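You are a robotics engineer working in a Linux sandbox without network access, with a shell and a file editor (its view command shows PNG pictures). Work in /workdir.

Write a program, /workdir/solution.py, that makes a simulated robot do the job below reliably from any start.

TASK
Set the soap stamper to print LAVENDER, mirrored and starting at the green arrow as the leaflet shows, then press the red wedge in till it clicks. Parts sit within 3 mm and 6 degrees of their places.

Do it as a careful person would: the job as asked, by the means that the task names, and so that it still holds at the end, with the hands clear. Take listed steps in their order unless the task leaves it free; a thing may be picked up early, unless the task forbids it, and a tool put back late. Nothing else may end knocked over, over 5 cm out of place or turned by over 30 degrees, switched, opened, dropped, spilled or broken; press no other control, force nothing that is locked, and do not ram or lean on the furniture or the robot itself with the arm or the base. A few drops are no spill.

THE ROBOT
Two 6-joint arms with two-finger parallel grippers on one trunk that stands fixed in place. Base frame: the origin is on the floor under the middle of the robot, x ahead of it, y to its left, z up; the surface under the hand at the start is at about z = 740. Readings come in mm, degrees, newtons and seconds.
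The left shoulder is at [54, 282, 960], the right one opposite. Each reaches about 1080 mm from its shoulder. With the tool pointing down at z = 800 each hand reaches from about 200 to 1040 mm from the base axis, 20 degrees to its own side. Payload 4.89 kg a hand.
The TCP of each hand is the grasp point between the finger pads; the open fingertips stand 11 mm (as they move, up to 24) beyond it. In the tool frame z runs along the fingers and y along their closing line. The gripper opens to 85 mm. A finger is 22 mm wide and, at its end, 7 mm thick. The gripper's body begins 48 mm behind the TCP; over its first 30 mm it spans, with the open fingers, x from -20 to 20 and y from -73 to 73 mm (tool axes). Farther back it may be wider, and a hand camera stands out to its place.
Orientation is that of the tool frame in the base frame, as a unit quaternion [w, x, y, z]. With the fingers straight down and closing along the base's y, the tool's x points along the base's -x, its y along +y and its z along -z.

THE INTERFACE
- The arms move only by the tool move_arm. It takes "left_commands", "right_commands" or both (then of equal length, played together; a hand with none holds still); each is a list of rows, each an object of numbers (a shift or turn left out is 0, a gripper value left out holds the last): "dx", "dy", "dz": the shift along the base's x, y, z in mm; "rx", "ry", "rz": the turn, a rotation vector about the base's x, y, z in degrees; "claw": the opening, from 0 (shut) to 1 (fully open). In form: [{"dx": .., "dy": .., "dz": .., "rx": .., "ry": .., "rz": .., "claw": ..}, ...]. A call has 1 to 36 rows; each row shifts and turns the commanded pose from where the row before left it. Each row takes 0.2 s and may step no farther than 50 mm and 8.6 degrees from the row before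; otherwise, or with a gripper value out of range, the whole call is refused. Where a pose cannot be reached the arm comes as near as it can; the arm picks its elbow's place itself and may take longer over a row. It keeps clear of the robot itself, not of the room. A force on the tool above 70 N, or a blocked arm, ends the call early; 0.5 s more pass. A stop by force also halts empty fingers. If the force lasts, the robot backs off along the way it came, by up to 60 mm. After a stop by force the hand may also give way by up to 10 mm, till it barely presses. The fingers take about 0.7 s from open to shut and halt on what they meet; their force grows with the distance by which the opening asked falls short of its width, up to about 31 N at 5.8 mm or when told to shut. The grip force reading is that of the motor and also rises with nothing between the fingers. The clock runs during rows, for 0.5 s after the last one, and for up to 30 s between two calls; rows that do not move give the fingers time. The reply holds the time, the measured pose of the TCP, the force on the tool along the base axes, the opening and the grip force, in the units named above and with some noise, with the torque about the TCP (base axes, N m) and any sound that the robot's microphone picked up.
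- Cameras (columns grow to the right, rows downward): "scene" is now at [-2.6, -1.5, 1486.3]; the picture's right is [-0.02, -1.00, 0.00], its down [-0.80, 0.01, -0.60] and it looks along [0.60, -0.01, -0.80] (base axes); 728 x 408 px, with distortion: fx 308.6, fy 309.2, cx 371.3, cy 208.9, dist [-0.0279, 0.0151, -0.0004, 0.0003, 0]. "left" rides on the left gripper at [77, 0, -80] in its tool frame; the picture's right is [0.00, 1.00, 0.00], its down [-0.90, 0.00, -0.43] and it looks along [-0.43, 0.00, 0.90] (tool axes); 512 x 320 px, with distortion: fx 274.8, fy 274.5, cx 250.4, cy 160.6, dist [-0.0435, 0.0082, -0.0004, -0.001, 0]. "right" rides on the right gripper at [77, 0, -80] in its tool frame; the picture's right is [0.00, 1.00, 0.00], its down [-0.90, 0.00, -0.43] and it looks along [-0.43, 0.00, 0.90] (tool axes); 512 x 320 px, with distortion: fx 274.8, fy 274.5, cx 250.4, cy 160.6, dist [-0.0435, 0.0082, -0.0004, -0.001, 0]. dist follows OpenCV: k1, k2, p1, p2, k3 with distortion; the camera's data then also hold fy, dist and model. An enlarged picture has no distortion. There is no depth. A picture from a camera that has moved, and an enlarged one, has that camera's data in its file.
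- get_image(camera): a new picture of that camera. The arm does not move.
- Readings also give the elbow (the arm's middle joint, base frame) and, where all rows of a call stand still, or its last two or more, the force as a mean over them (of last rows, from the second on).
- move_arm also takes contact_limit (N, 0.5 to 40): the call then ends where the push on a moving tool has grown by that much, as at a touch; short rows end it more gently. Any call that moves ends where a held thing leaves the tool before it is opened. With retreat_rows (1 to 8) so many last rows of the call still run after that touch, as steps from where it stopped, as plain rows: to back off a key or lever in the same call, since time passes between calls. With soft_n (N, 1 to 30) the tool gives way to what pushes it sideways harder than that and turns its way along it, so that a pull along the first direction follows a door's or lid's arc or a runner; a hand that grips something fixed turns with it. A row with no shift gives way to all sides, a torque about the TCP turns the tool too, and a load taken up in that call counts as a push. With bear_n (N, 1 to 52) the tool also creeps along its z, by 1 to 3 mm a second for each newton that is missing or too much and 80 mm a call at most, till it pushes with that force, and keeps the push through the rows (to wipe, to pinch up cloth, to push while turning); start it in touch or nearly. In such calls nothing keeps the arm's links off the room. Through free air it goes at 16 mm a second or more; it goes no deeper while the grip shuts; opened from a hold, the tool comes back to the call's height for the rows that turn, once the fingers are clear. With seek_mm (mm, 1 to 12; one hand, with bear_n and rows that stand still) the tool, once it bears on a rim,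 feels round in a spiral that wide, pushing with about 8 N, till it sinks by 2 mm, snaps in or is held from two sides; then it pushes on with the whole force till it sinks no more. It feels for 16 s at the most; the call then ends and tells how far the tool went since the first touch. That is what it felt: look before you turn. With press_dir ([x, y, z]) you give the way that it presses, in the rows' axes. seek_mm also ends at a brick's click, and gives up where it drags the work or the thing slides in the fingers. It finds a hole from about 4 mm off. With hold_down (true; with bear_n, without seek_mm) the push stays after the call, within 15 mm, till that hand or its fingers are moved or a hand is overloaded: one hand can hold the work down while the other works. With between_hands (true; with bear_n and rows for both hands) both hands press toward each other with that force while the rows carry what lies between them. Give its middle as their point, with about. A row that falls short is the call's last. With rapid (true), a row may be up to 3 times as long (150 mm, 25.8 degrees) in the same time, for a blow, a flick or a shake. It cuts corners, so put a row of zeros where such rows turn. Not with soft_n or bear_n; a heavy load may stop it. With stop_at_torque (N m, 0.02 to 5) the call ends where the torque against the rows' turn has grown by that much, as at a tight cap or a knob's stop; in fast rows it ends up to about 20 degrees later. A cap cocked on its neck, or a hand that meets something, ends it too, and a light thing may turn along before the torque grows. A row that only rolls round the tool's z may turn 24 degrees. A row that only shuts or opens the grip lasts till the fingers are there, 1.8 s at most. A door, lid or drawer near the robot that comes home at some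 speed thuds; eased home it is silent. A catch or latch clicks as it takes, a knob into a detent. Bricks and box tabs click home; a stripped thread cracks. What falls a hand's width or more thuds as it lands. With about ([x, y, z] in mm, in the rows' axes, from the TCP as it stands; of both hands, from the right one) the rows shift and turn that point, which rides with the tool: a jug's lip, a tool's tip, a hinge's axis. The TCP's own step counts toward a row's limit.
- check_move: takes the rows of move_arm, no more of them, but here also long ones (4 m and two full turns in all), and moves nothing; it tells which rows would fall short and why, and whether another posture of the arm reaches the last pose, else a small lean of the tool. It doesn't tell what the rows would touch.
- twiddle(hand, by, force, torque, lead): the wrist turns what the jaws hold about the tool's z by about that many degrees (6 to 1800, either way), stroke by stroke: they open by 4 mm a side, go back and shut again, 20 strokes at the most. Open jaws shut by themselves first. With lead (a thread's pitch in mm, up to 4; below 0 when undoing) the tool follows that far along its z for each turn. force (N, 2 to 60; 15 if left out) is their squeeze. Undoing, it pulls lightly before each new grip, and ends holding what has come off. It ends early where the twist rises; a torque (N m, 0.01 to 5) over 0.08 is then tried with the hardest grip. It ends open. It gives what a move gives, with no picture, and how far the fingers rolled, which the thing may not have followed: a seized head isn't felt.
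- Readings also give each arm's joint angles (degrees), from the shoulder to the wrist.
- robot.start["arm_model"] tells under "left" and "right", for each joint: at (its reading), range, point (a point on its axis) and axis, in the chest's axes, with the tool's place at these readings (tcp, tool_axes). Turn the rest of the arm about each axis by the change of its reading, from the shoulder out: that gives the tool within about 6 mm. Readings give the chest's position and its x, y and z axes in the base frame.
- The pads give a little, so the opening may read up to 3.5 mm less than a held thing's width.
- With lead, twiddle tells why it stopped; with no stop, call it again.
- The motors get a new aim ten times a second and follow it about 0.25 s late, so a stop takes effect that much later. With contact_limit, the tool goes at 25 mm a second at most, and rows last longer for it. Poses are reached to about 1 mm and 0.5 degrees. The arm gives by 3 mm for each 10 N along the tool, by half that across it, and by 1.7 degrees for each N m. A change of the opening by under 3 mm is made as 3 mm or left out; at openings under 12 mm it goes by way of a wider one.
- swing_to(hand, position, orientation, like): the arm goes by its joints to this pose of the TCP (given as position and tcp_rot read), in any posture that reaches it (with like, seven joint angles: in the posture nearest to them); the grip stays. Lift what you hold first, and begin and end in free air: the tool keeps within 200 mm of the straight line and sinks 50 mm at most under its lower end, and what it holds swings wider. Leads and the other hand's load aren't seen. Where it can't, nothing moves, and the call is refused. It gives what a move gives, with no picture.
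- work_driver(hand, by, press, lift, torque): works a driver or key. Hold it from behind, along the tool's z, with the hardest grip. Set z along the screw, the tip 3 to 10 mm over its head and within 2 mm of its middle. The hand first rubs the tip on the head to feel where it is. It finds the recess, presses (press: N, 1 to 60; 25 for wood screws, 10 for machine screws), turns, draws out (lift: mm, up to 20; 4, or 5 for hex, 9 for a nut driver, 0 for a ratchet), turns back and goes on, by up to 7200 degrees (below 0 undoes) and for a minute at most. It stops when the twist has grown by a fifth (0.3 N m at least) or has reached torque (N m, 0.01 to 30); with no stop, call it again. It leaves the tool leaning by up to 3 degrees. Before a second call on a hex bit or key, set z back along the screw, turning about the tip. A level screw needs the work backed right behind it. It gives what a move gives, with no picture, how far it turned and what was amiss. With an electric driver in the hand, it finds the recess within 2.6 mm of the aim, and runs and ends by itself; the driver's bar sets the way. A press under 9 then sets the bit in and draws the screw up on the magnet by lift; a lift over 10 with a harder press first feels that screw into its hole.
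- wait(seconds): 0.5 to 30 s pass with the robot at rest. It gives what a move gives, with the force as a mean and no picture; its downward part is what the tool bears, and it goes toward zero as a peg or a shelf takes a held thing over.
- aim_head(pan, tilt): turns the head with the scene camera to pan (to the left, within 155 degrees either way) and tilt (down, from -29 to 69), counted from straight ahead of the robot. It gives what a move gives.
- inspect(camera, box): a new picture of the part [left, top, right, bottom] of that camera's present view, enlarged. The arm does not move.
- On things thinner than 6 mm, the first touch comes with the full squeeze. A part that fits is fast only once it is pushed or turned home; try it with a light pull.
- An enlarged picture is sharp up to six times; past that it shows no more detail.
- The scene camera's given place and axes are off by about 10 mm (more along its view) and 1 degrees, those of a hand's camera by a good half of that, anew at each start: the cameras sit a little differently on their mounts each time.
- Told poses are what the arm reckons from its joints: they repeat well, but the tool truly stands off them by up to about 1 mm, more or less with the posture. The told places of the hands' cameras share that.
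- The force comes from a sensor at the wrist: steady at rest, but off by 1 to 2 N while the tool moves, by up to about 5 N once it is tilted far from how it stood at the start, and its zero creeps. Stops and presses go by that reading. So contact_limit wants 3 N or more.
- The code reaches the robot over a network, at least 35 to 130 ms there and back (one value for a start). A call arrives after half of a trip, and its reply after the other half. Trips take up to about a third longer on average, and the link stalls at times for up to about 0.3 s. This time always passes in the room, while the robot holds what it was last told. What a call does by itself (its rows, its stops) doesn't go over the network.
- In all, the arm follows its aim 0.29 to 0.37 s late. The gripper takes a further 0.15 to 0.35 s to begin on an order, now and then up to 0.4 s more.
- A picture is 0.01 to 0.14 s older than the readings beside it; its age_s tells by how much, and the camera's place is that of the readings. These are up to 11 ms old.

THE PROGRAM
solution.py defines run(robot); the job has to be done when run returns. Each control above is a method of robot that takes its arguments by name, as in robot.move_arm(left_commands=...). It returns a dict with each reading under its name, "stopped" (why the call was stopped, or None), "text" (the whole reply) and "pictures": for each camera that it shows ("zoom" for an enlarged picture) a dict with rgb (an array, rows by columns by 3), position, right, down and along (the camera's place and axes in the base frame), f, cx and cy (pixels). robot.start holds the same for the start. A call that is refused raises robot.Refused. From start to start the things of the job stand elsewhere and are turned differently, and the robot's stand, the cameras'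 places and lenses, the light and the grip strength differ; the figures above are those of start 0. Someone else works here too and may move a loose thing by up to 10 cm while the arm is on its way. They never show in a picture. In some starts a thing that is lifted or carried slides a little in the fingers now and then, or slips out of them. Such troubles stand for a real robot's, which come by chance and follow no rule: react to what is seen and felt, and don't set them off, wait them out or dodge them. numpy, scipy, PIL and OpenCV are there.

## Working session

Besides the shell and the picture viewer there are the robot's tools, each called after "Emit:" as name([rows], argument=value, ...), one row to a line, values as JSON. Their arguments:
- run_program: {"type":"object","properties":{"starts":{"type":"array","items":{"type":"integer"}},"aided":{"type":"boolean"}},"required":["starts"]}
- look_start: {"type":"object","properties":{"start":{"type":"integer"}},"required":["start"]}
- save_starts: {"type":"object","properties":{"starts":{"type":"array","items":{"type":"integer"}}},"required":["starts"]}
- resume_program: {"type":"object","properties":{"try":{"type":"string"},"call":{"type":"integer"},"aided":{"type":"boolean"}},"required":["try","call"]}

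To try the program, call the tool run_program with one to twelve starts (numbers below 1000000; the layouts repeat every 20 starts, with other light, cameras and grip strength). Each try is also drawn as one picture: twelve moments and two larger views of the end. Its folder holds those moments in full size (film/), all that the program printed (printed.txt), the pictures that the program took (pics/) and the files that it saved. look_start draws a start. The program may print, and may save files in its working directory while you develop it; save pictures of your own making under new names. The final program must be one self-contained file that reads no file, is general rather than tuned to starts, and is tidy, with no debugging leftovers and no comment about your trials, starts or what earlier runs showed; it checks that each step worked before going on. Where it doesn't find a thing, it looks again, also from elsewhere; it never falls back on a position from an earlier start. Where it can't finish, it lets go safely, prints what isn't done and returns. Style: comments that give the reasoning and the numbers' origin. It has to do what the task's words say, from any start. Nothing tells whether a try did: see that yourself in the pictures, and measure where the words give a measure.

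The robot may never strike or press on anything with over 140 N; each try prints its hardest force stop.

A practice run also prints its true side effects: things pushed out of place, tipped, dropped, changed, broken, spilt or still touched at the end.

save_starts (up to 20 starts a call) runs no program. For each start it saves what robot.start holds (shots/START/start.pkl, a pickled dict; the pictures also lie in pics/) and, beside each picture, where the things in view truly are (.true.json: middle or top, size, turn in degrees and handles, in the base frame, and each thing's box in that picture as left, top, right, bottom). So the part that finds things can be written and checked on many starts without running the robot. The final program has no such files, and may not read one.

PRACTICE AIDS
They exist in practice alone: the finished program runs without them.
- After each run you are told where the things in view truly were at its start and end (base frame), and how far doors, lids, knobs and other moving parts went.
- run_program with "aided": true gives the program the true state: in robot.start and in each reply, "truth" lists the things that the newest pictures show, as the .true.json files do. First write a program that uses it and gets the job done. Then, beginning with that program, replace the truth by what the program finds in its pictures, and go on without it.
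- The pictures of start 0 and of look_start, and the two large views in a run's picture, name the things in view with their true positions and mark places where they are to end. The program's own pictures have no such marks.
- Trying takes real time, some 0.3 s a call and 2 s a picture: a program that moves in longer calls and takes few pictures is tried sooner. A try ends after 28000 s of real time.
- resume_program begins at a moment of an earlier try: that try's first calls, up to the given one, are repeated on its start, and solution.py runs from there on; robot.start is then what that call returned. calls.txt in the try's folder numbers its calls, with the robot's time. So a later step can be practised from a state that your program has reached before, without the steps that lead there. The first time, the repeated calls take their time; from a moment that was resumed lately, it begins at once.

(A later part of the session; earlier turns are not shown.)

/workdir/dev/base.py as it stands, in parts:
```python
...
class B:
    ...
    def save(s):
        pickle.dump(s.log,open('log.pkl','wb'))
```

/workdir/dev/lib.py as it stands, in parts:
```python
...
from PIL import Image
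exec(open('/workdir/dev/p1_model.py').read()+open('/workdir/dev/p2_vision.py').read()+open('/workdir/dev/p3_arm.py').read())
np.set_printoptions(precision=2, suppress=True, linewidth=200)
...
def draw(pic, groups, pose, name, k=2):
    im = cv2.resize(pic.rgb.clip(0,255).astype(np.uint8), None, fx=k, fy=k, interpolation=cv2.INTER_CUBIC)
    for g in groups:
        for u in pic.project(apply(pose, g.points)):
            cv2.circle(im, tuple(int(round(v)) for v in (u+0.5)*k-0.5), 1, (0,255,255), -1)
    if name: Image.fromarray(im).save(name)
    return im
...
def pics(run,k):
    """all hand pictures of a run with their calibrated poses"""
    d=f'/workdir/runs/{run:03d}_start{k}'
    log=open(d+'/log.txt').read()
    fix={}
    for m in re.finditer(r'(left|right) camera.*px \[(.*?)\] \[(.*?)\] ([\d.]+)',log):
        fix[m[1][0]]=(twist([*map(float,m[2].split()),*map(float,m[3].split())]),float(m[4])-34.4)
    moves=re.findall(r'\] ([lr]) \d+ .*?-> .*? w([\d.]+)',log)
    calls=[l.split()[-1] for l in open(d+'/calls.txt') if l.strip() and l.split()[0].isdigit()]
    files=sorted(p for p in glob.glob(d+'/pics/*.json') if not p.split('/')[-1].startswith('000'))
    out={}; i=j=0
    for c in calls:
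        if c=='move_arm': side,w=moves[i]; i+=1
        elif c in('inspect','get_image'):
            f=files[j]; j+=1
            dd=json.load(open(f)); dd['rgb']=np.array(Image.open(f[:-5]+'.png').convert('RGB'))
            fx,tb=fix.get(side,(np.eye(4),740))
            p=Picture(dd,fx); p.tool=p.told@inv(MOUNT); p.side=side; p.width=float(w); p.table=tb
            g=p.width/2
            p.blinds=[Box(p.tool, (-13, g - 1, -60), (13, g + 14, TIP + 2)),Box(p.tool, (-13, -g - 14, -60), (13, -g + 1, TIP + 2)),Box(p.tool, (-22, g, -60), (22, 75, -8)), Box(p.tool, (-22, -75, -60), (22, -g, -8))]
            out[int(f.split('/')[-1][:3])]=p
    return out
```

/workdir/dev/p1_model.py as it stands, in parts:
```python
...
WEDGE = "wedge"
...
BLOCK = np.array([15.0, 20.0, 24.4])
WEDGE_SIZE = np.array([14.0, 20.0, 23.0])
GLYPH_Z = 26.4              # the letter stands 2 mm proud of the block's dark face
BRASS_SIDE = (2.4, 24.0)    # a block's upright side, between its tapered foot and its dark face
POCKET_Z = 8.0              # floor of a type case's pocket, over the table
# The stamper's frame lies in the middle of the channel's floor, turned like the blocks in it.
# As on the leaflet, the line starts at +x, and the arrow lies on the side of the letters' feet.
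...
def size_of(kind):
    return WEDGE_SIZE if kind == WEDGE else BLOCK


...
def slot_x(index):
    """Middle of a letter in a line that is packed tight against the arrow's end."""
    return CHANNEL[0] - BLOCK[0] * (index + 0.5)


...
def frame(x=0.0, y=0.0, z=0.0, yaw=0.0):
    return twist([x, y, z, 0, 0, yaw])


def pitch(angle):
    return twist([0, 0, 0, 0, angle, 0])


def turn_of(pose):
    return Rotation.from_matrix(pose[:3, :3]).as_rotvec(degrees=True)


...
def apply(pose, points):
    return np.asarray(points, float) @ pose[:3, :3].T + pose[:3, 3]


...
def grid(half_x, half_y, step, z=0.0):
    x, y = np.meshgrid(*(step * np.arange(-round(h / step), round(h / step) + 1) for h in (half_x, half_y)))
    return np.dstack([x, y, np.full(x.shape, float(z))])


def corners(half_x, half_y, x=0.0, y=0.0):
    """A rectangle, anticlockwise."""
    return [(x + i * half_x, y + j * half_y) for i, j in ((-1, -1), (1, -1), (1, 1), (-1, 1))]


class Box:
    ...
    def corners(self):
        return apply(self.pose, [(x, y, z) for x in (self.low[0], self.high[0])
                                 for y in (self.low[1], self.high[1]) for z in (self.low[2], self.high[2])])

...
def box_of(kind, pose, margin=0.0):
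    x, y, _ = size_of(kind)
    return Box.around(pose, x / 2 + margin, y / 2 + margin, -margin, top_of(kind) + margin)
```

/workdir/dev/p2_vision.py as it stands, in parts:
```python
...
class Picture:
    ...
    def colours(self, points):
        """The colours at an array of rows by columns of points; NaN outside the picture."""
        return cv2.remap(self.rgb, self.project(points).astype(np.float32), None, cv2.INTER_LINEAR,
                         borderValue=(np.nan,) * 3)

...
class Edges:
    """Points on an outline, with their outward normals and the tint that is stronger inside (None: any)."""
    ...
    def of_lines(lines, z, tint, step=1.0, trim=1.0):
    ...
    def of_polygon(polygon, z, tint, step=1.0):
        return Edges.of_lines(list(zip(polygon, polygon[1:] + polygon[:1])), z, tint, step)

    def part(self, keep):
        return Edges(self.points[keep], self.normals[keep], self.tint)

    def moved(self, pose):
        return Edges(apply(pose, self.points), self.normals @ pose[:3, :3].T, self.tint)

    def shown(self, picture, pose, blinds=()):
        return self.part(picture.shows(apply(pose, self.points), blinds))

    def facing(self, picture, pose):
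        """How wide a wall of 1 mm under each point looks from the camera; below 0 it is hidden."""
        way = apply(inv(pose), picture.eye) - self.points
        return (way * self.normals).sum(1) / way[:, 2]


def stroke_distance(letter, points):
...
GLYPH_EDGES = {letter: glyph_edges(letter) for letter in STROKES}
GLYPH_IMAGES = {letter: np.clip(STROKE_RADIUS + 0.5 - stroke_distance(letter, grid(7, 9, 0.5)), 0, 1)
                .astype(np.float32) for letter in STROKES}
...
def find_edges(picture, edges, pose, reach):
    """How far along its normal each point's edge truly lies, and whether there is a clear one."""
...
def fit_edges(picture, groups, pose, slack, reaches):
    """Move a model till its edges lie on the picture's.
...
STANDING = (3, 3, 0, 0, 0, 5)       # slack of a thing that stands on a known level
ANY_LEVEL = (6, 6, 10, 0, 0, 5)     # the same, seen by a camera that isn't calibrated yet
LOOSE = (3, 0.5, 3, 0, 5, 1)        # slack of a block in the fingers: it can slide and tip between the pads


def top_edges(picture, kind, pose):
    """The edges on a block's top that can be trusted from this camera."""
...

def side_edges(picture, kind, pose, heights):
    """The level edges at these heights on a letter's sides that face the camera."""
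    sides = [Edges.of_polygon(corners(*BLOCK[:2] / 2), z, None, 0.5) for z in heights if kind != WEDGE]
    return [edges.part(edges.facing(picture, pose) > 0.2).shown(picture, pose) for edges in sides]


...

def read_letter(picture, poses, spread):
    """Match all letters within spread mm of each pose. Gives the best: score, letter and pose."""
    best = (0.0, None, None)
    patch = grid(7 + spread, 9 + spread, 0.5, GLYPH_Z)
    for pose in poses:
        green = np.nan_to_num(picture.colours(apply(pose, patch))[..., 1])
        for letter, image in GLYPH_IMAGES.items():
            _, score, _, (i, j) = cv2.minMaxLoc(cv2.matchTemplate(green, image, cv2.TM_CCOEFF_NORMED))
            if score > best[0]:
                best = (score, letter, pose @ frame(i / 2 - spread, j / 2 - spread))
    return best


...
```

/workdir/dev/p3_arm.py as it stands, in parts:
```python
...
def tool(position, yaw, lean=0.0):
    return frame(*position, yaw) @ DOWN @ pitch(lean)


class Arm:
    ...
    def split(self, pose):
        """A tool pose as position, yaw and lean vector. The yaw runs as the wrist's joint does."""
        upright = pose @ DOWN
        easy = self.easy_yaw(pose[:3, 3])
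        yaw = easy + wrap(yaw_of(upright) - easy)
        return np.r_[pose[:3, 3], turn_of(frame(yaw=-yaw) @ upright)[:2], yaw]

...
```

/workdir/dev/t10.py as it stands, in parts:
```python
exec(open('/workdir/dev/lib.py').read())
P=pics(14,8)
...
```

View /tmp/s.png

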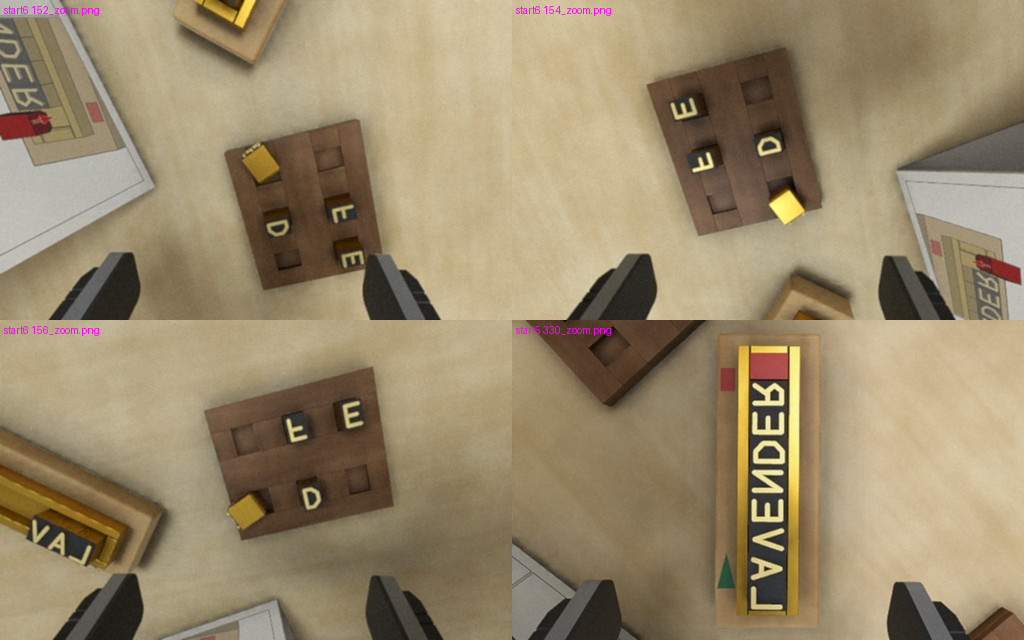

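View /workdir/start0/pics/000_scene.png

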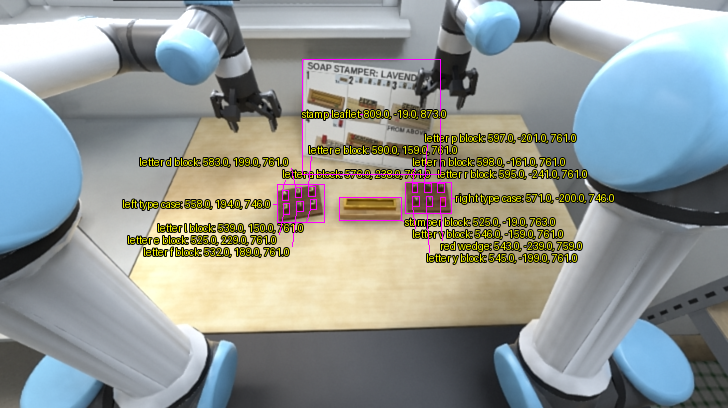

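```bash
cd /workdir && python3 - <<'E'
import re
s=open('dev/lib.py').read()
s=s.replace("""    moves=re.findall(r'\\] ([lr]) \\d+ .*?-> .*? w([\\d.]+)',log)
""","""    moves=[]; kind=flipped=None
    for l in log.split('\\n'):
        m=re.match(r'(\\w+) flipped (\\w+)',l)
        if m: kind,flipped=m[1],m[2]=='True'
        m=re.search(r'\\] ([lr]) \\d+ .*?-> .*? w([\\d.]+)',l)
        if m: moves.append((m[1],m[2],kind,flipped))
""").replace("side,w=moves[i]; i+=1","side,w,kind,flipped=moves[i]; i+=1").replace("p.table=tb","p.table=tb; p.kind=kind; p.flipped=flipped")
open('dev/lib.py','w').write(s)

s=open('dev/p1_model.py').read()
s=s.replace("""BRASS_SIDE = (2.4, 24.0)    # a block's upright side, between its tapered foot and its dark face
""","""BRASS_SIDE = (2.4, 24.0)    # a block's upright side, between its tapered foot and its dark face
TAPER = 2.0                 # the sole is this much smaller all round
""")
open('dev/p1_model.py','w').write(s)

s=open('dev/p2_vision.py').read()
a=s.index("def side_edges("); b=s.index("def read_letter(")
s=s[:a]+'''def side_edges(picture, kind, pose, foot):
    """The level edges of the sides that face the camera; with foot, the lower ones too."""
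    half = size_of(kind)[:2] / 2
    if kind == WEDGE:
        rings = [Edges.of_polygon(corners(*half - TAPER), 0, None, 0.5)] * foot
    else:
        rings = [Edges.of_polygon(corners(*half), z, None, 0.5) for z in BRASS_SIDE[not foot:]]
    return [edges.part(edges.facing(picture, pose) > 0.2).shown(picture, pose) for edges in rings]


def fit_block(picture, kind, pose, slack=STANDING, alone=False):
    """The exact pose of a standing letter or wedge from one that is a few mm off, or None."""
    groups = top_edges(picture, kind, pose) + (side_edges(picture, kind, pose, foot=False) if alone else [])
    reaches = (5, 3, 1.5, 0.8, 0.6) if kind == WEDGE else (2, 1.5, 0.8, 0.6)
    pose, support = fit_edges(picture, groups, pose, slack, reaches)
    return pose if support > 0.7 else None


def fit_held(picture, kind, pose):
    """The pose of a block between the pads that was last at pose, or None. It may have slid and tipped."""
    def fit(start, slack):
        groups = top_edges(picture, kind, start) + side_edges(picture, kind, start, foot=True)
        return fit_edges(picture, groups, start, slack, (1.5, 0.8, 0.6))

    # One view tells distance only to 1 or 2 mm, so a block that looks unmoved is taken to be so.
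    best, support = fit(pose, FIRM)
    print("      fit_firm", round(support, 2), (inv(pose) @ best)[:3, 3].round(2))
    if support > 0.9 and norm(best[:3, 3] - pose[:3, 3]) < 0.9:
        return best
    pad = frame(z=BLOCK[2] - 5)
    for tip, along, down in itertools.product((0, -10, 10, -20, 20), (0, -3, 3), (0, 3, 6, 9, -3)):
        fitted, share = fit(pose @ frame(along, 0, -down) @ pad @ pitch(tip) @ inv(pad), LOOSE)
        if share >= support - 0.03 * (tip == along == down == 0):
            best, support = fitted, share
        if support > 0.92:
            break
    print("      fit_held", round(support, 2), tip, along, down)
    return best if support > 0.75 else None


'''+s[b:]
s=s.replace("""LOOSE = (3, 0.5, 3, 0, 5, 1)        # slack of a block in the fingers: it can slide and tip between the pads
""","""FIRM = (1, 0.5, 0, 0, 0, 1)         # slack of a block that sits in the fingers as it did
LOOSE = (3, 0.5, 3, 0, 5, 1)        # slack of one that has slid and tipped between the pads
""")
s=s.replace("stroke_distance(letter, grid(7, 9, 0.5))","stroke_distance(letter, grid(6, 8.5, 0.5))").replace("grid(7 + spread, 9 + spread, 0.5, GLYPH_Z)","grid(6 + spread, 8.5 + spread, 0.5, GLYPH_Z)")
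open('dev/p2_vision.py','w').write(s)
E
cat > dev/t11.py <<'E'
exec(open('dev/lib.py').read())
import builtins,sys
last=[]
def print(*a): last.append(' '.join(map(str,a)).strip())
for run,k in [(14,2),(14,3),(14,4),(14,5),(14,7),(14,8),(14,9),(14,10),(13,1),(13,2),(13,3),(13,4),(13,5)]:
    P=pics(run,k); prev=None; out={}
    for n,p in P.items():
        if not 17<p.width<22: prev=None; continue
        if prev is None: held=inv(tool((-6.5,0,37.0),180*p.flipped)); seen=0
        seen+=1
        if seen==3 : continue
        blinds=p.blinds; p.blinds=[]
        last.clear()
        f=fit_held(p,p.kind,p.tool@held); prev=n
        if f is None: builtins.print(run,k,n,p.kind,'NONE',last); continue
        new=inv(p.tool)@f
        if len(last)>1 or p.kind=='wedge': builtins.print(run,k,n,p.kind,new[:3,3].round(1),round(np.degrees(np.arcsin(new[0,2])),1),*last)
        held=new
E
python3 dev/t11.py
```

```text
14 2 102 A [ 0.3  0.6 39.1] 7.5 fit_firm 0.71 [-0.09 -0.    0.  ] fit_held 0.95 0 -3 3
14 2 163 E [ 3.6  0.3 36.8] 7.0 fit_firm 0.82 [-0.03  0.    0.  ] fit_held 0.9 20 3 -3
14 2 247 E [ 8.7  0.3 36.6] -3.7 fit_firm 0.88 [ 0.07 -0.   -0.  ] fit_held 0.88 20 3 -3
14 2 270 R [-5.5  0.2 37.1] -0.6 fit_firm 0.9 [-0.04  0.02  0.  ] fit_held 0.99 0 0 0
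14 3 104 A [ 2.4  0.1 38.8] 5.9 fit_firm 0.7 [-0.04 -0.01  0.  ] fit_held 0.96 0 0 0
14 3 131 V [ 6.  -0.1 38.5] 2.2 fit_firm 0.81 [ 1.48 -0.06  0.  ] fit_held 0.98 0 0 0
14 3 135 V [ 1.8 -0.3 40.7] 7.6 fit_firm 0.74 [-0.01  0.01  0.  ] fit_held 0.98 10 0 0
14 3 165 E [ 6.1 -0.  37.2] 0.8 fit_firm 0.83 [-0.03 -0.01  0.  ] fit_held 1.0 20 0 -3
14 4 67 L [-5.9 -0.1 35.9] -0.8 fit_firm 0.64 [ 0.33 -0.17 -0.  ] fit_held 1.0 0 0 0
14 4 96 A [-5.4 -0.2 37.2] -0.1 fit_firm 1.0 [-1.19 -0.18  0.  ] fit_held 1.0 0 0 0
14 5 187 N [-5.6  0.  36. ] -0.7 fit_firm 0.7 [ 0.47 -0.09  0.  ] fit_held 1.0 0 0 0
14 5 189 N [-5.4  0.2 35.5] -0.1 fit_firm 0.83 [-0.02 -0.05  0.  ] fit_held 0.9 20 3 -3
14 5 218 D [-5.6  0.4 35.5] -0.5 fit_firm 0.82 [0.   0.01 0.  ] fit_held 1.0 0 0 0
14 5 243 E [-5.9  0.3 37.2] 0.3 fit_firm 1.0 [-0.88  0.33  0.  ] fit_held 1.0 0 0 0
14 5 246 E [-5.2  0.3 37.2] -1.0 fit_firm 0.81 [-0.02 -0.01  0.  ] fit_held 0.94 0 0 0
14 5 250 E [-6.   0.3 37.2] 0.5 fit_firm 0.75 [ 0.02 -0.01  0.  ] fit_held 1.0 0 0 0
14 5 273 R [-5.3  0.1 36.8] -0.6 fit_firm 0.83 [-0.04 -0.02  0.  ] fit_held 0.84 20 3 -3
14 5 300 wedge [-6.2  0.6 37. ] -0.0 fit_firm 0.9 [-0.32  0.56 -0.  ] fit_held 0.9 20 3 -3
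14 5 302 wedge [-9.7 -0.3 47.2] 21.1 fit_firm 0.67 [-0.07  0.07  0.  ] fit_held 0.86 20 3 -3
14 5 306 wedge [-21.7  -0.5  40.4] 56.0 fit_firm 0.74 [-0.27  0.02  0.  ] fit_held 0.87 20 3 -3
14 7 102 A [ 1.2  0.2 39.1] 5.6 fit_firm 0.68 [-0.26  0.01  0.  ] fit_held 0.94 0 0 0
14 7 132 V [ 0.9 -0.5 40.9] 6.4 fit_firm 0.76 [ 0.02 -0.03  0.  ] fit_held 0.93 10 0 -3
14 7 161 E [ 2.8 -0.  36.4] 8.6 fit_firm 0.84 [-0.06 -0.01  0.  ] fit_held 0.88 20 3 -3
14 7 189 N [ 3.4 -0.2 37.9] 6.3 fit_firm 0.83 [-0.04 -0.03  0.  ] fit_held 0.9 20 3 -3
14 7 218 D [ 8.8 -0.  35.7] -1.6 fit_firm 0.73 [-0.04 -0.    0.  ] fit_held 0.92 0 0 0
14 7 244 E [ 5.  -0.1 35.9] 4.1 fit_firm 0.8 [-0.08  0.   -0.  ] fit_held 0.88 20 3 -3
14 7 272 R [ 5.7 -0.2 37.8] 0.9 fit_firm 0.88 [-0.03 -0.01  0.  ] fit_held 1.0 20 0 -3
14 8 98 A [ 6.1  0.2 39.4] 2.4 fit_firm 0.7 [1.97 0.13 0.  ] fit_held 0.97 0 0 0
14 8 102 A [ 3.   0.3 41.3] 6.1 fit_firm 0.72 [-0.02 -0.    0.  ] fit_held 0.97 0 0 0
14 9 294 wedge [-8.   0.2 39. ] 0.3 fit_firm 0.64 [-0.44  0.55  0.  ] fit_held 0.82 20 3 -3
14 9 296 wedge [-1.4  0.8 33.3] -3.7 fit_firm 0.8 [ 0.17 -0.04  0.  ] fit_held 0.83 20 3 -3
13 1 64 L NONE ['fit_firm 0.51 [-0.09  0.   -0.  ]', 'fit_held 0.61 20 3 -3']
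13 1 93 A NONE ['fit_firm 0.48 [-0.3 -0.   0. ]', 'fit_held 0.53 20 3 -3']
13 1 98 A [-5.8 -0.1 36. ] -0.9 fit_firm 0.84 [ 0.12 -0.14  0.  ] fit_held 1.0 0 0 0
13 1 123 V NONE ['fit_firm 0.67 [-0.01 -0.13  0.  ]', 'fit_held 0.68 20 3 -3']
13 1 180 N [-4.2  0.2 38.2] -2.9 fit_firm 0.29 [0.12 1.56 0.  ] fit_held 0.98 0 0 3
13 3 94 A [ 6.7  0.2 38.2] 1.9 fit_firm 0.69 [ 1.9  -0.24  0.  ] fit_held 0.96 0 0 0
13 3 99 A [ 2.5  0.2 40. ] 8.4 fit_firm 0.69 [0.01 0.01 0.  ] fit_held 0.95 0 0 0
13 3 124 V [ 5.5  0.3 39.2] 1.2 fit_firm 0.65 [ 0.96 -0.13  0.  ] fit_held 0.98 0 0 0
13 3 129 V [ 1.3 -0.1 40.9] 7.4 fit_firm 0.72 [-0.02  0.01  0.  ] fit_held 0.92 10 -3 3
13 3 158 E [ 2.4  0.1 37.8] 7.7 fit_firm 0.82 [0.01 0.04 0.  ] fit_held 0.91 20 3 -3
13 3 181 N [ 5.4  0.3 39.8] 2.2 fit_firm 0.46 [ 0.59 -2.35  0.  ] fit_held 0.98 0 0 3
13 4 63 L [-6.1  0.3 36.2] -0.5 fit_firm 0.88 [0.59 0.24 0.  ] fit_held 1.0 0 0 0
13 4 64 L NONE ['fit_firm 0.0 [0. 0. 0.]', 'fit_held 0.62 20 3 -3']
13 4 92 A [-5.   0.2 36.9] -1.3 fit_firm 0.73 [-0.76  0.2   0.  ] fit_held 0.99 0 0 0
13 4 93 A NONE ['fit_firm 0.46 [-0.11  0.    0.  ]', 'fit_held 0.51 20 3 -3']
13 4 126 V [ 3.2 -0.  39. ] 3.5 fit_firm 0.72 [-0.15  0.   -0.  ] fit_held 0.92 20 0 -3
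13 5 68 L NONE ['fit_firm 0.0 [-0.  0.  0.]', 'fit_held 0.74 20 3 -3']
13 5 97 A NONE ['fit_firm 0.46 [-0.38 -0.    0.  ]', 'fit_held 0.56 20 3 -3']
```

```bash
cd /workdir && python3 - <<'E'
s=open('dev/lib.py').read()
s=s.replace("moves=[]; kind=flipped=None","moves=[]; kind=flipped=st=None; line=[]")
s=s.replace("        m=re.search(r'\\] ([lr])","""        m=re.match(r'stamper at \\[(.*?)\\] turned by (\\S+)',l)
        if m: st=frame(*map(float,m[1].split()),float(m[2]))
        m=re.match(r' +stamper moved \\[(.*?)\\] (\\S+)',l)
        if m: st=st@frame(*map(float,m[1].split()),float(m[2]))
        if l.startswith('   line '): line=[(q.split()[0],frame(slot_x(i)+float(q.split()[1]))) for i,q in enumerate(l[8:].split('|')[:-1])]
        m=re.search(r'\\] ([lr])""")
s=s.replace("m[2],kind,flipped)","m[2],kind,flipped,st,line)").replace("side,w,kind,flipped=moves","side,w,kind,flipped,st,line=moves").replace("p.flipped=flipped","p.flipped=flipped; p.stamper=st; p.line=line")
open('dev/lib.py','w').write(s)
s=open('dev/t11.py').read()
s=s.replace("p.blinds=[]","p.blinds=[box_of(o,p.stamper@pl,1.5) for o,pl in p.line]").replace(",(13,1),(13,2),(13,3),(13,4),(13,5)","")
s=s.replace("        held=new","""        held=new
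        if len(last)>1 or p.kind=='wedge': ims.append(cv2.putText(draw(p,top_edges(p,p.kind,f)+side_edges(p,p.kind,f,True),f,None,1),f'{k} {n}',(5,20),0,0.6,(255,0,255),2)[:,96:416])""").replace("last=[]","last=[]; ims=[]")
s+="""
while len(ims)%5: ims.append(ims[0]*0)
Image.fromarray(np.vstack([np.hstack(ims[i:i+5]) for i in range(0,len(ims),5)])).save('/tmp/s.png')
"""
open('dev/t11.py','w').write(s)
E
python3 dev/t11.py
```

```text
14 2 270 R [-5.5  0.2 37.1] -0.6 fit_firm 0.9 [-0.04  0.02  0.  ] fit_held 0.99 0 0 0
14 3 131 V [ 6.  -0.1 38.5] 2.2 fit_firm 0.81 [ 1.48 -0.06  0.  ] fit_held 0.98 0 0 0
14 4 67 L [-5.9 -0.1 35.9] -0.8 fit_firm 0.64 [ 0.33 -0.17 -0.  ] fit_held 1.0 0 0 0
14 4 96 A [-5.4 -0.2 37.2] -0.1 fit_firm 1.0 [-1.19 -0.18  0.  ] fit_held 1.0 0 0 0
14 5 187 N [-5.6  0.  36. ] -0.7 fit_firm 0.7 [ 0.47 -0.09  0.  ] fit_held 1.0 0 0 0
14 5 189 N [-5.4  0.2 35.5] -0.1 fit_firm 0.83 [-0.02 -0.05  0.  ] fit_held 0.9 20 3 -3
14 5 218 D [-5.6  0.4 35.5] -0.5 fit_firm 0.82 [0.   0.01 0.  ] fit_held 1.0 0 0 0
14 5 243 E [-5.9  0.3 37.2] 0.3 fit_firm 1.0 [-0.88  0.33  0.  ] fit_held 1.0 0 0 0
14 5 246 E [-5.2  0.3 37.2] -1.0 fit_firm 0.81 [-0.02 -0.01  0.  ] fit_held 0.94 0 0 0
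14 5 250 E [-6.   0.3 37.2] 0.5 fit_firm 0.75 [ 0.02 -0.01  0.  ] fit_held 1.0 0 0 0
14 5 273 R [-5.3  0.1 36.8] -0.6 fit_firm 0.83 [-0.04 -0.02  0.  ] fit_held 0.84 20 3 -3
14 5 300 wedge [-6.2  0.6 37. ] -0.0 fit_firm 0.9 [-0.32  0.56 -0.  ] fit_held 0.9 20 3 -3
14 5 302 wedge [-9.7 -0.3 47.2] 21.1 fit_firm 0.67 [-0.07  0.07  0.  ] fit_held 0.86 20 3 -3
14 5 306 wedge [-21.7  -0.5  40.4] 56.0 fit_firm 0.74 [-0.27  0.02  0.  ] fit_held 0.87 20 3 -3
14 8 98 A [ 6.1  0.2 39.4] 2.4 fit_firm 0.7 [1.97 0.13 0.  ] fit_held 0.97 0 0 0
14 9 294 wedge [-8.   0.2 39. ] 0.3 fit_firm 0.64 [-0.44  0.55  0.  ] fit_held 0.82 20 3 -3
14 9 296 wedge [-1.4  0.8 33.3] -3.7 fit_firm 0.8 [ 0.17 -0.04  0.  ] fit_held 0.83 20 3 -3
```

View /tmp/s.png

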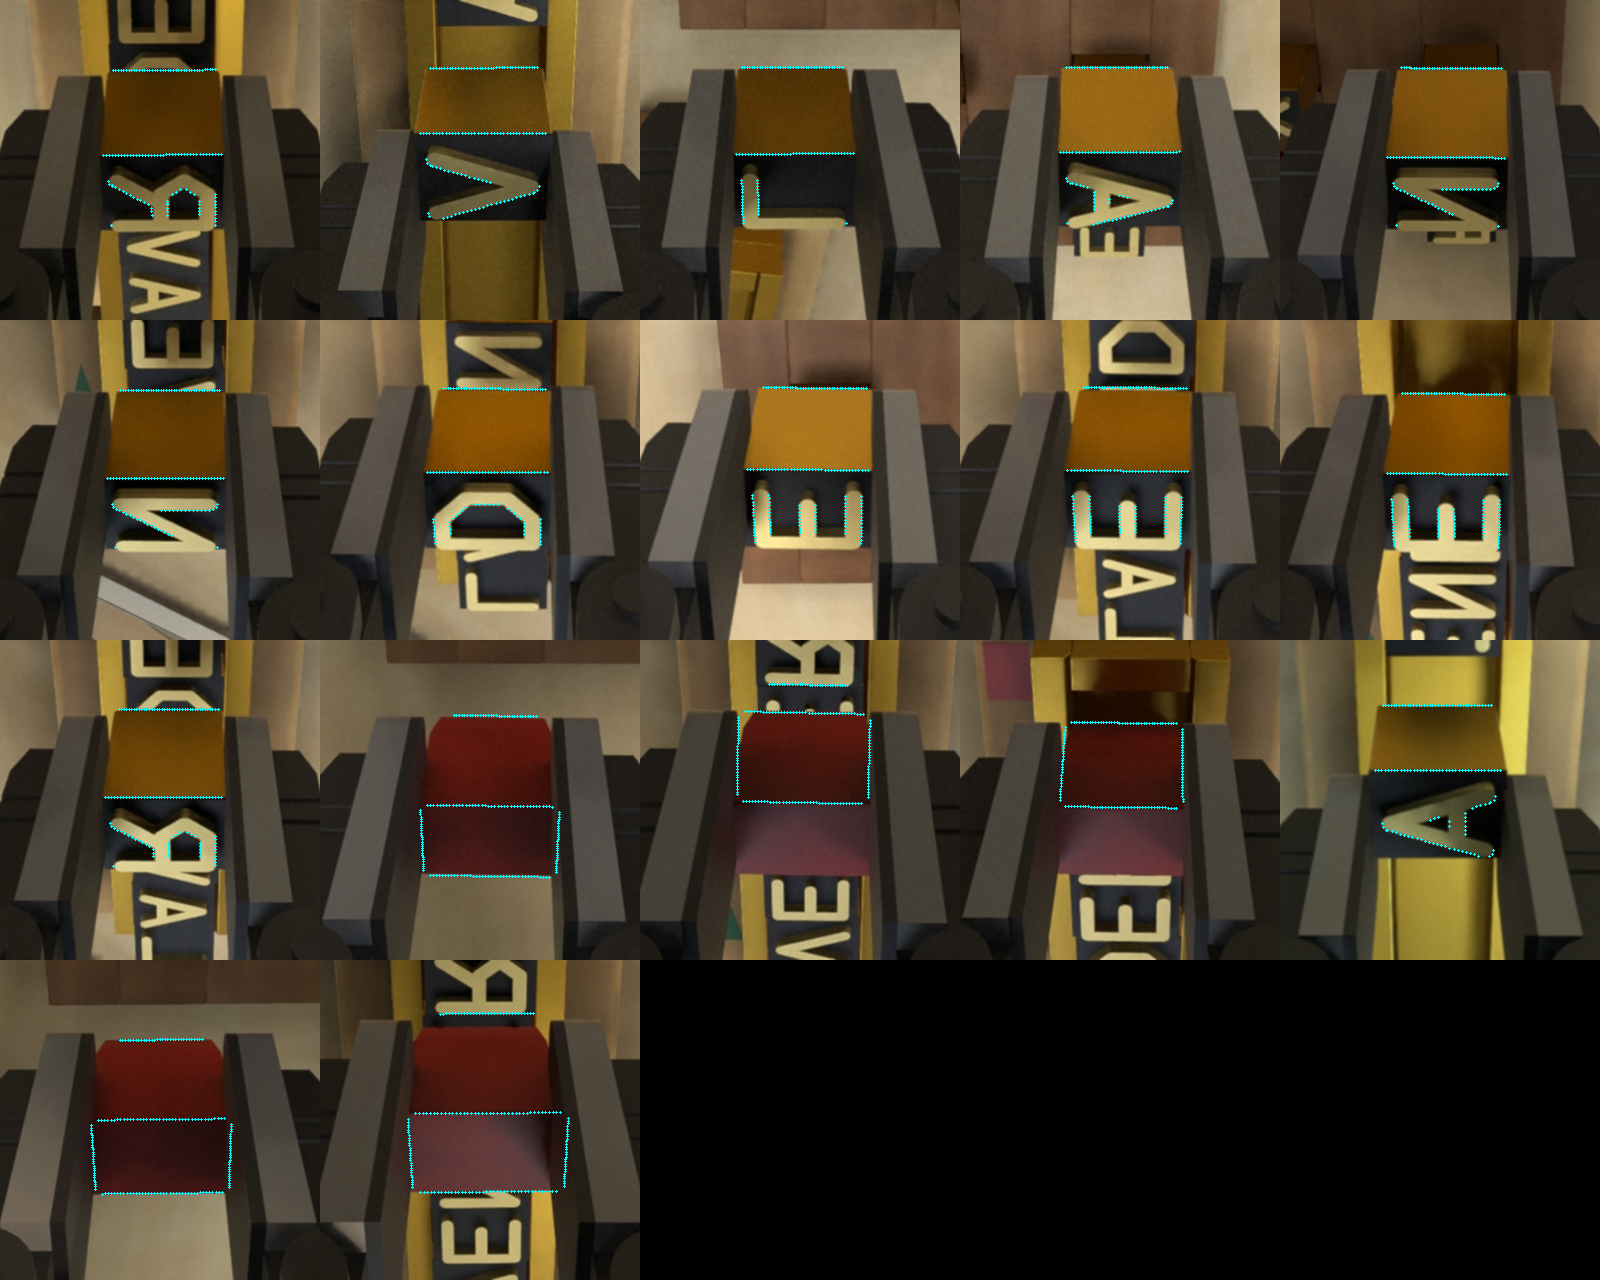

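```bash
cd /workdir && python3 - <<'E'
s=open('dev/p2_vision.py').read()
a=s.index("def side_edges("); b=s.index("def read_letter(")
s=s[:a]+'''def side_edges(picture, pose, half, z):
    """The level edges at that height on those sides of a block that face the camera."""
    edges = Edges.of_polygon(corners(*half), z, None, 0.5)
    return edges.part(edges.facing(picture, pose) > 0.2).shown(picture, pose)


def fit_block(picture, kind, pose, slack=STANDING, alone=False):
    """The exact pose of a standing letter or wedge from one that is a few mm off, or None."""
    groups = [*top_edges(picture, kind, pose)]
    if alone and kind != WEDGE:
        groups.append(side_edges(picture, pose, BLOCK[:2] / 2, BRASS_SIDE[1]))
    reaches = (5, 3, 1.5, 0.8, 0.6) if kind == WEDGE else (2, 1.5, 0.8, 0.6)
    pose, support = fit_edges(picture, groups, pose, slack, reaches)
    return pose if support > 0.7 else None


def held_edges(picture, kind, pose):
    """The edges of a block that show between the fingers."""
    half = size_of(kind)[:2] / 2
    if kind != WEDGE:
        return top_edges(picture, kind, pose) + [side_edges(picture, pose, half, z) for z in BRASS_SIDE]
    top = Edges.of_polygon(corners(*half), WEDGE_SIZE[2], None, 0.5)
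    return [top.part(abs(top.normals[:, 0]) > 0.5), side_edges(picture, pose, half - TAPER, 0)]


def fit_held(picture, kind, pose):
    """The pose of a block between the pads that was last at pose, or None.

    One view tells distance poorly. But a block that slips follows its weight: it sinks, and it
    tips about the pads. Those two motions can be told well.
    """
    pad = frame(z=BLOCK[2] - 5)
    best, best_support = None, 0.75
    for down, tip in itertools.product((0, 2.5, 5, 7.5, -2.5), (0, -7, 7)):
        start = pose @ pad @ frame(z=-down) @ pitch(tip)
        groups = [edges.moved(inv(pad)) for edges in held_edges(picture, kind, start @ inv(pad))]
        fitted, support = fit_edges(picture, groups, start, HELD, (1.5, 0.8, 0.6))
        if support > best_support:
            best, best_support = fitted @ inv(pad), support + 0.03      # of two alike, the smaller slip
        if support > 0.92:
            break
    print("      fit_held", round(best_support - 0.03, 2), down, tip)
    return best


'''+s[b:]
s=s.replace("""FIRM = (1, 0.5, 0, 0, 0, 1)         # slack of a block that sits in the fingers as it did
LOOSE = (3, 0.5, 3, 0, 5, 1)        # slack of one that has slid and tipped between the pads
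""","""HELD = (0.05, 0.5, 3, 0, 3, 1)      # slack of a block between the pads
""")
open('dev/p2_vision.py','w').write(s)
s=open('dev/t11.py').read()
s=s.replace("top_edges(p,p.kind,f)+side_edges(p,p.kind,f,True)","held_edges(p,p.kind,f)").replace("if len(last)>1 or p.kind=='wedge': builtins.print(run,k,n,p.kind,new[:3,3].round(1),round(np.degrees(np.arcsin(new[0,2])),1),*last)","builtins.print(('\\n%d '%k)*(seen==1)+p.kind,new[:3,3].round(1),round(np.degrees(np.arcsin(new[0,2])),1),last[0][9:],end=' | ')").replace("if len(last)>1 or p.kind=='wedge'","if p.kind=='wedge'")
open('dev/t11.py','w').write(s)
E
python3 dev/t11.py
```

```text
2 L [ 6.5  0.2 37.2] 0.0 1.0 0 0 | L [ 6.5  0.3 37.2] -0.0 0.99 0 0 | L [ 6.4  0.3 37.1] 0.4 0.99 0 0 | 
2 A [ 6.5  0.3 35.8] 0.1 1.0 0 0 | A [ 6.5  0.4 35.8] -0.0 0.98 0 0 | A [ 6.5  0.4 35.8] -0.1 1.0 0 0 | 
2 V [-6.3  0.  37.6] -0.4 1.0 0 0 | V [-6.5  0.  37.5] 0.1 0.98 0 0 | V [-6.5  0.1 37.4] 0.2 0.99 0 0 | 
2 E [ 6.7  0.4 37.9] -0.4 1.0 0 0 | E [ 6.7  0.4 37.8] -0.5 0.99 0 0 | E [ 6.4  0.3 37.5] 0.6 1.0 0 0 | 
2 N [-6.2 -0.1 37.7] -0.8 1.0 0 0 | N [-6.4 -0.  37.7] -0.3 0.98 0 0 | N [-6.3 -0.  37.7] -0.6 1.0 0 0 | 
2 D [ 6.4  0.3 37.1] 0.3 1.0 0 0 | D [ 6.5  0.3 37.1] 0.0 0.98 0 0 | D [ 6.7  0.3 37.3] -0.6 1.0 0 0 | 
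2 E [ 6.5  0.3 37.2] 0.1 1.0 0 0 | E [ 6.4  0.4 37. ] 0.3 0.97 0 0 | E [ 6.3  0.3 36.9] 0.7 1.0 0 0 | 
2 R [-6.2  0.2 37.9] -1.0 1.0 0 0 | R [-6.2  0.2 38. ] -1.0 0.97 0 0 | R [-6.2  0.2 37.9] -0.7 1.0 0 0 | 
3 L [ 6.5 -0.  36.3] -0.1 1.0 0 0 | L [ 6.6 -0.  36.3] -0.2 0.93 0 0 | L [ 6.6 -0.  36.3] -0.2 1.0 0 0 | 
3 A [ 6.5  0.  36.9] 0.0 1.0 0 0 | A [ 6.6  0.  36.9] -0.1 0.93 0 0 | A [ 6.3  0.1 36.7] 0.6 1.0 0 0 | 
3 V [ 6.3 -0.1 37.1] 0.6 1.0 0 0 | V [ 5.8 -0.1 38.9] 2.0 0.98 0 0 | V [ 5.8 -0.1 38.9] 2.0 1.0 0 0 | 
3 E [ 6.5  0.  37.2] 0.1 1.0 0 0 | E [ 6.5 -0.  37.2] 0.1 0.98 0 0 | E [ 6.5 -0.  37.1] 0.1 1.0 0 0 | 
4 L [-6.2 -0.1 36.3] -1.0 1.0 0 0 | L [-6.  -0.1 36.4] -1.4 1.0 0 0 | L [-6.4 -0.1 36.1] -0.2 0.96 0 0 | 
4 A [-6.2 -0.1 38.4] -0.7 1.0 0 0 | A [-6.  -0.1 38.4] -1.4 1.0 0 0 | A [-6.3 -0.1 38.2] -0.3 0.98 0 0 | 
5 L [-6.2  0.2 37.3] -0.9 1.0 0 0 | L [-6.2  0.2 37.3] -0.8 1.0 0 0 | L [-6.5  0.2 37.1] 0.0 1.0 0 0 | 
5 A [-6.3  0.3 37.1] -0.4 1.0 0 0 | A [-6.2  0.3 37.2] -0.6 1.0 0 0 | A [-6.4  0.3 37. ] -0.0 1.0 0 0 | 
5 V [-6.2  0.  37.1] -0.7 1.0 0 0 | V [-6.4  0.  37. ] -0.1 1.0 0 0 | V [-6.4  0.  37. ] 0.0 1.0 0 0 | 
5 E [-6.1  0.2 37.9] -1.1 1.0 0 0 | E [-6.3  0.2 37.9] -0.7 1.0 0 0 | E [-6.4  0.3 37.8] -0.2 1.0 0 0 | 
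5 N [-6.1 -0.  36.7] -1.1 1.0 0 0 | N [-6.2 -0.1 36.7] -0.9 0.83 -2.5 7 | N [-6.6  0.1 36.4] 0.2 1.0 0 0 | 
5 D [-6.4  0.3 36.3] -0.4 1.0 0 0 | D [-6.2  0.3 36.4] -0.9 1.0 0 0 | D [-6.4  0.3 36.2] -0.1 1.0 0 0 | 
5 E [-6.4  0.3 38.1] -0.1 1.0 0 0 | E [-5.9  0.2 38.4] -1.6 0.94 0 0 | E [-6.5  0.2 38. ] 0.2 1.0 0 0 | 
5 R [-6.1  0.1 37.9] -1.3 1.0 0 0 | R [-6.1  0.1 37.9] -1.1 0.84 -2.5 7 | R [-6.5  0.1 37.7] -0.0 0.97 0 0 | 14 5 300 wedge NONE ['fit_held 0.72 -2.5 7']
14 5 302 wedge NONE ['fit_held 0.72 -2.5 7']
wedge [-6.7 -0.  37.3] 0.5 0.88 -2.5 7 | 
7 L [ 6.6 -0.1 37. ] -0.2 1.0 0 0 | L [ 6.6 -0.1 37. ] -0.4 0.99 0 0 | L [ 6.7 -0.1 37. ] -0.4 0.99 0 0 | 
7 A [ 6.6 -0.1 36.1] -0.2 1.0 0 0 | A [ 6.6 -0.1 36.1] -0.1 0.97 0 0 | A [ 6.7 -0.1 36. ] -0.5 1.0 0 0 | 
7 V [ 6.4 -0.2 37.5] 0.2 1.0 0 0 | V [ 6.3 -0.2 37.5] 0.4 0.98 0 0 | V [ 6.9 -0.  37.8] -1.3 1.0 0 0 | 
7 E [ 6.7 -0.  37.6] -0.6 1.0 0 0 | E [ 6.8 -0.  37.5] -0.7 0.98 0 0 | E [ 6.1 -0.  37. ] 1.3 1.0 0 0 | 
7 N [ 6.6 -0.2 38.1] -0.4 1.0 0 0 | N [ 6.7 -0.2 38.2] -0.6 0.98 0 0 | N [ 6.3 -0.2 37.8] 0.6 1.0 0 0 | 
7 D [ 6.7  0.  37.7] -0.5 1.0 0 0 | D [ 6.8 -0.  37.8] -0.7 0.97 0 0 | D [ 5.8 -0.  37.1] 2.2 1.0 0 0 | 
7 E [ 6.8 -0.1 36.8] -0.8 1.0 0 0 | E [ 6.8 -0.1 36.8] -0.7 0.99 0 0 | E [ 6.1 -0.1 36.3] 1.3 1.0 0 0 | 
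7 R [ 6.5 -0.1 37.3] -0.1 1.0 0 0 | R [ 6.5 -0.2 37.3] -0.0 0.99 0 0 | R [ 6.5 -0.1 37.2] -0.0 1.0 0 0 | 
8 L [ 6.7  0.3 37.7] -0.5 1.0 0 0 | L [ 6.7  0.2 37.7] -0.5 0.99 0 0 | L [ 6.7  0.2 37.7] -0.5 0.96 0 0 | 
8 A [ 6.5  0.3 37.5] 0.1 1.0 0 0 | A [ 5.8  0.2 40. ] 2.2 0.97 0 0 | A [ 5.8  0.2 39.9] 2.3 1.0 0 0 | 
9 L [-6.3  0.1 37.1] -0.6 1.0 0 0 | L [-6.4  0.1 37. ] -0.2 1.0 0 0 | L [-6.2  0.  37.2] -0.9 1.0 0 0 | 
9 A [-6.3  0.1 37.4] -0.5 1.0 0 0 | A [-6.1  0.1 37.5] -1.0 1.0 0 0 | A [-6.4  0.2 37.3] -0.2 1.0 0 0 | 
9 V [-6.2 -0.1 37.9] -0.7 1.0 0 0 | V [-6.3 -0.1 37.7] -0.4 1.0 0 0 | V [-6.3 -0.2 37.7] -0.2 1.0 0 0 | 
9 E [-6.3  0.1 38.2] -0.6 1.0 0 0 | E [-6.4  0.1 38. ] -0.0 1.0 0 0 | E [-6.4  0.1 37.9] 0.0 1.0 0 0 | 
9 N [-6.4 -0.2 36.7] -0.2 1.0 0 0 | N [-6.3 -0.1 36.7] -0.5 0.98 0 0 | N [-6.6 -0.  36.5] 0.2 1.0 0 0 | 
9 D [-6.2  0.2 37.3] -0.9 0.98 0 0 | D [-6.2  0.2 37.2] -0.9 1.0 0 0 | D [-6.2  0.2 37.2] -0.7 1.0 0 0 | 
9 E [-6.5  0.1 37.5] 0.1 1.0 0 0 | E [-6.6  0.1 37.5] 0.3 1.0 0 0 | E [-6.6  0.1 37.4] 0.4 1.0 0 0 | 
9 R [-6.1 -0.1 37.5] -1.1 1.0 0 0 | R [-6.2 -0.1 37.5] -0.8 0.98 0 0 | R [-6.4 -0.1 37.3] -0.2 0.99 0 0 | 14 9 294 wedge NONE ['fit_held 0.72 -2.5 7']
14 9 296 wedge NONE ['fit_held 0.72 -2.5 7']

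10 L [ 6.5 -0.1 37.6] 0.1 1.0 0 0 | L [ 6.5 -0.1 37.7] -0.0 1.0 0 0 | 
```

```bash
cd /workdir && grep -A14 "wedge flipped" runs/014_start9/log.txt | grep -E "grip|held"; cat > dev/t12.py <<'E'
exec(open('dev/lib.py').read())
ims=[]
for k,ns,held in ((5,(300,302,306),inv(tool((-6.52,0.36,36.28),0))),(9,(294,296),inv(tool((-6.5,0,37),0)))):
    P=pics(14,k)
    for n in ns:
        p=P[n]; pose=p.tool@held
        eye=apply(inv(pose),p.eye)
        out=[]
        for e in (Edges.of_lines([((7,-5),(7,5))],23,None),Edges.of_lines([((-7,5),(-7,-5))],23,None),Edges.of_lines([((-5,5),(-5,-5))],0,None)):
            s,c=find_edges(p,e,pose,2.5); out.append(round(float(np.median(s)),2))
        print(k,n,eye.round(1),out)
        # rectify on the side plane x=-7
        y,z=np.meshgrid(np.arange(-13,13,0.08),np.arange(28,-6,-0.08))
        im=np.nan_to_num(p.colours(apply(pose,np.dstack([np.full(y.shape,-7.),y,z])))).clip(0,255)
        im=(255*(im/255)**0.6).astype(np.uint8)
        for zz in range(0,25,5): cv2.line(im,(0,int((28-zz)/0.08)),(15,int((28-zz)/0.08)),(0,255,255))
        for yy in (-10,-8,8,10): cv2.line(im,(int((yy+13)/0.08),410),(int((yy+13)/0.08),424),(0,255,255))
        ims.append(im)
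Image.fromarray(np.hstack(ims)).save('/tmp/s.png')
E
python3 dev/t12.py
```

```text
   at grip [-0.11 -0.19 -0.4 ]
      fit_held 0.9264705882352942 0 0 0
   held [-12.2, -0.2, 42.5] tip 2.9 change 7.6
      fit_held 0.8088235294117647 20 3 -3
   held [-1.5, 0.7, 33.4] tip -3.7 change 14.2
5 300 [-91.4   5.5 108.9] [-1.47, 1.04, 0.55]
5 302 [-91.4   5.5 108.9] [-1.32, 1.04, 0.66]
5 306 [-91.4   5.5 108.9] [0.78, 1.04, 0.64]
9 294 [-77.9   0.3 107. ] [-0.53, 0.38, -0.12]
9 296 [-77.9   0.3 107. ] [0.74, 0.14, 2.44]
```

View /tmp/s.png

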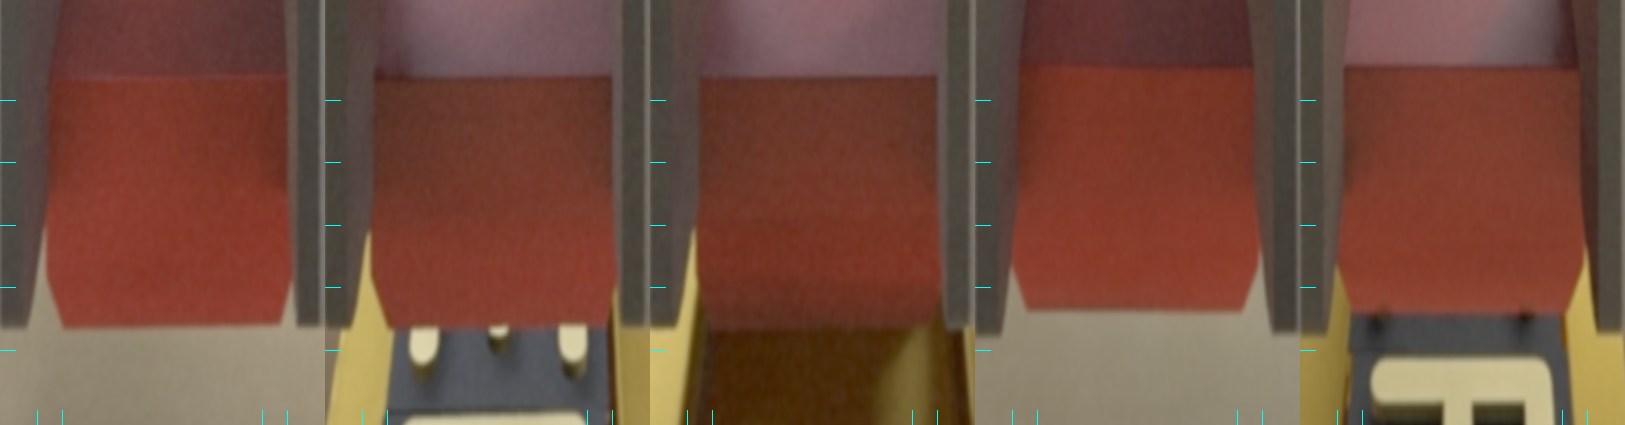

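```bash
cd /workdir && cat > dev/t12.py <<'E'
exec(open('dev/lib.py').read())
for k,ns,held in ((5,(300,302,306),inv(tool((-6.52,0.36,36.28),0))),(9,(294,296),inv(tool((-6.6,-0.2,36.6),0)))):
    P=pics(14,k)
    for n in ns:
        p=P[n]; pose=p.tool@held; p.blinds=[]
        G=(Edges.of_lines([((7,-8),(7,8))],23,None,0.5),Edges.of_lines([((-7,8),(-7,-8))],23,None,0.5),Edges.of_lines([((-5,8),(-5,-8))],0,None,0.5))
        pad=frame(z=19.4)
        f,sup=fit_edges(p,[g.moved(inv(pad)) for g in G],pose@pad,HELD,(1.5,0.8,0.6)); f=f@inv(pad)
        print(k,n,sup,(inv(pose)@f)[:3,3],turn_of(inv(pose)@f))
        for e in G:
            s,c=find_edges(p,e,f,0.8); print('    ',c.mean().round(2),s[::3].round(1))
E
python3 dev/t12.py
```

```text
5 300 0.71875 [ 0.25 -0.03 -1.  ] [-0.   -0.68 -0.84]
     1.0 [-0.4 -0.4 -0.4 -0.4 -0.4 -0.4 -0.4 -0.4 -0.4 -0.4 -0.4]
     1.0 [-0.1 -0.1  0.   0.   0.  -0.1 -0.1 -0.1 -0.1  0.1  0.2]
     1.0 [-0.  -0.  -0.  -0.  -0.  -0.1 -0.  -0.  -0.  -0.  -0.1]
5 302 0.6979166666666666 [-0.11 -0.01 -1.17] [ 0.    0.38 -0.53]
     1.0 [-0.2 -0.2 -0.1  0.8 -0.  -0.  -0.  -0.   0.   0.   0.8]
     1.0 [-0.   0.  -0.  -0.  -0.  -0.  -0.  -0.  -0.  -0.1 -0.2]
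     0.44 [-0.5 -0.5 -0.4 -0.3 -0.1 -0.1 -0.4 -0.4 -0.3 -0.4 -0.4]
5 306 1.0 [ 0.18 -0.02 -1.04] [-0.   -0.46 -0.49]
     1.0 [-0.3 -0.2 -0.2 -0.2 -0.3 -0.3 -0.3 -0.2 -0.2 -0.2 -0.3]
     1.0 [-0.  -0.  -0.1 -0.1 -0.  -0.  -0.  -0.  -0.  -0.  -0.1]
     1.0 [-0.1 -0.1 -0.1  0.  -0.1 -0.  -0.1  0.  -0.1 -0.   0. ]
9 294 1.0 [ 0.34  0.02 -0.86] [ 0.   -0.93  0.39]
     1.0 [-0.2 -0.2 -0.2 -0.2 -0.2 -0.3 -0.3 -0.3 -0.2 -0.2 -0.2]
     1.0 [-0.1 -0.  -0.  -0.1  0.   0.  -0.  -0.1 -0.1 -0.1 -0.2]
     1.0 [-0.  -0.  -0.  -0.  -0.1 -0.  -0.  -0.  -0.  -0.  -0. ]
9 296 0.8854166666666666 [ 0.1   0.   -0.64] [ 0.   -0.28  0.21]
     0.97 [-0.3  0.8  0.8  0.8  0.8  0.8 -0.4 -0.4  0.3 -0.3 -0.3]
     1.0 [ 0.3  0.  -0.  -0.  -0.  -0.  -0.  -0.  -0.  -0.   0. ]
     1.0 [-0.  -0.1 -0.   0.   0.  -0.   0.   0.  -0.   0.  -0.1]
```

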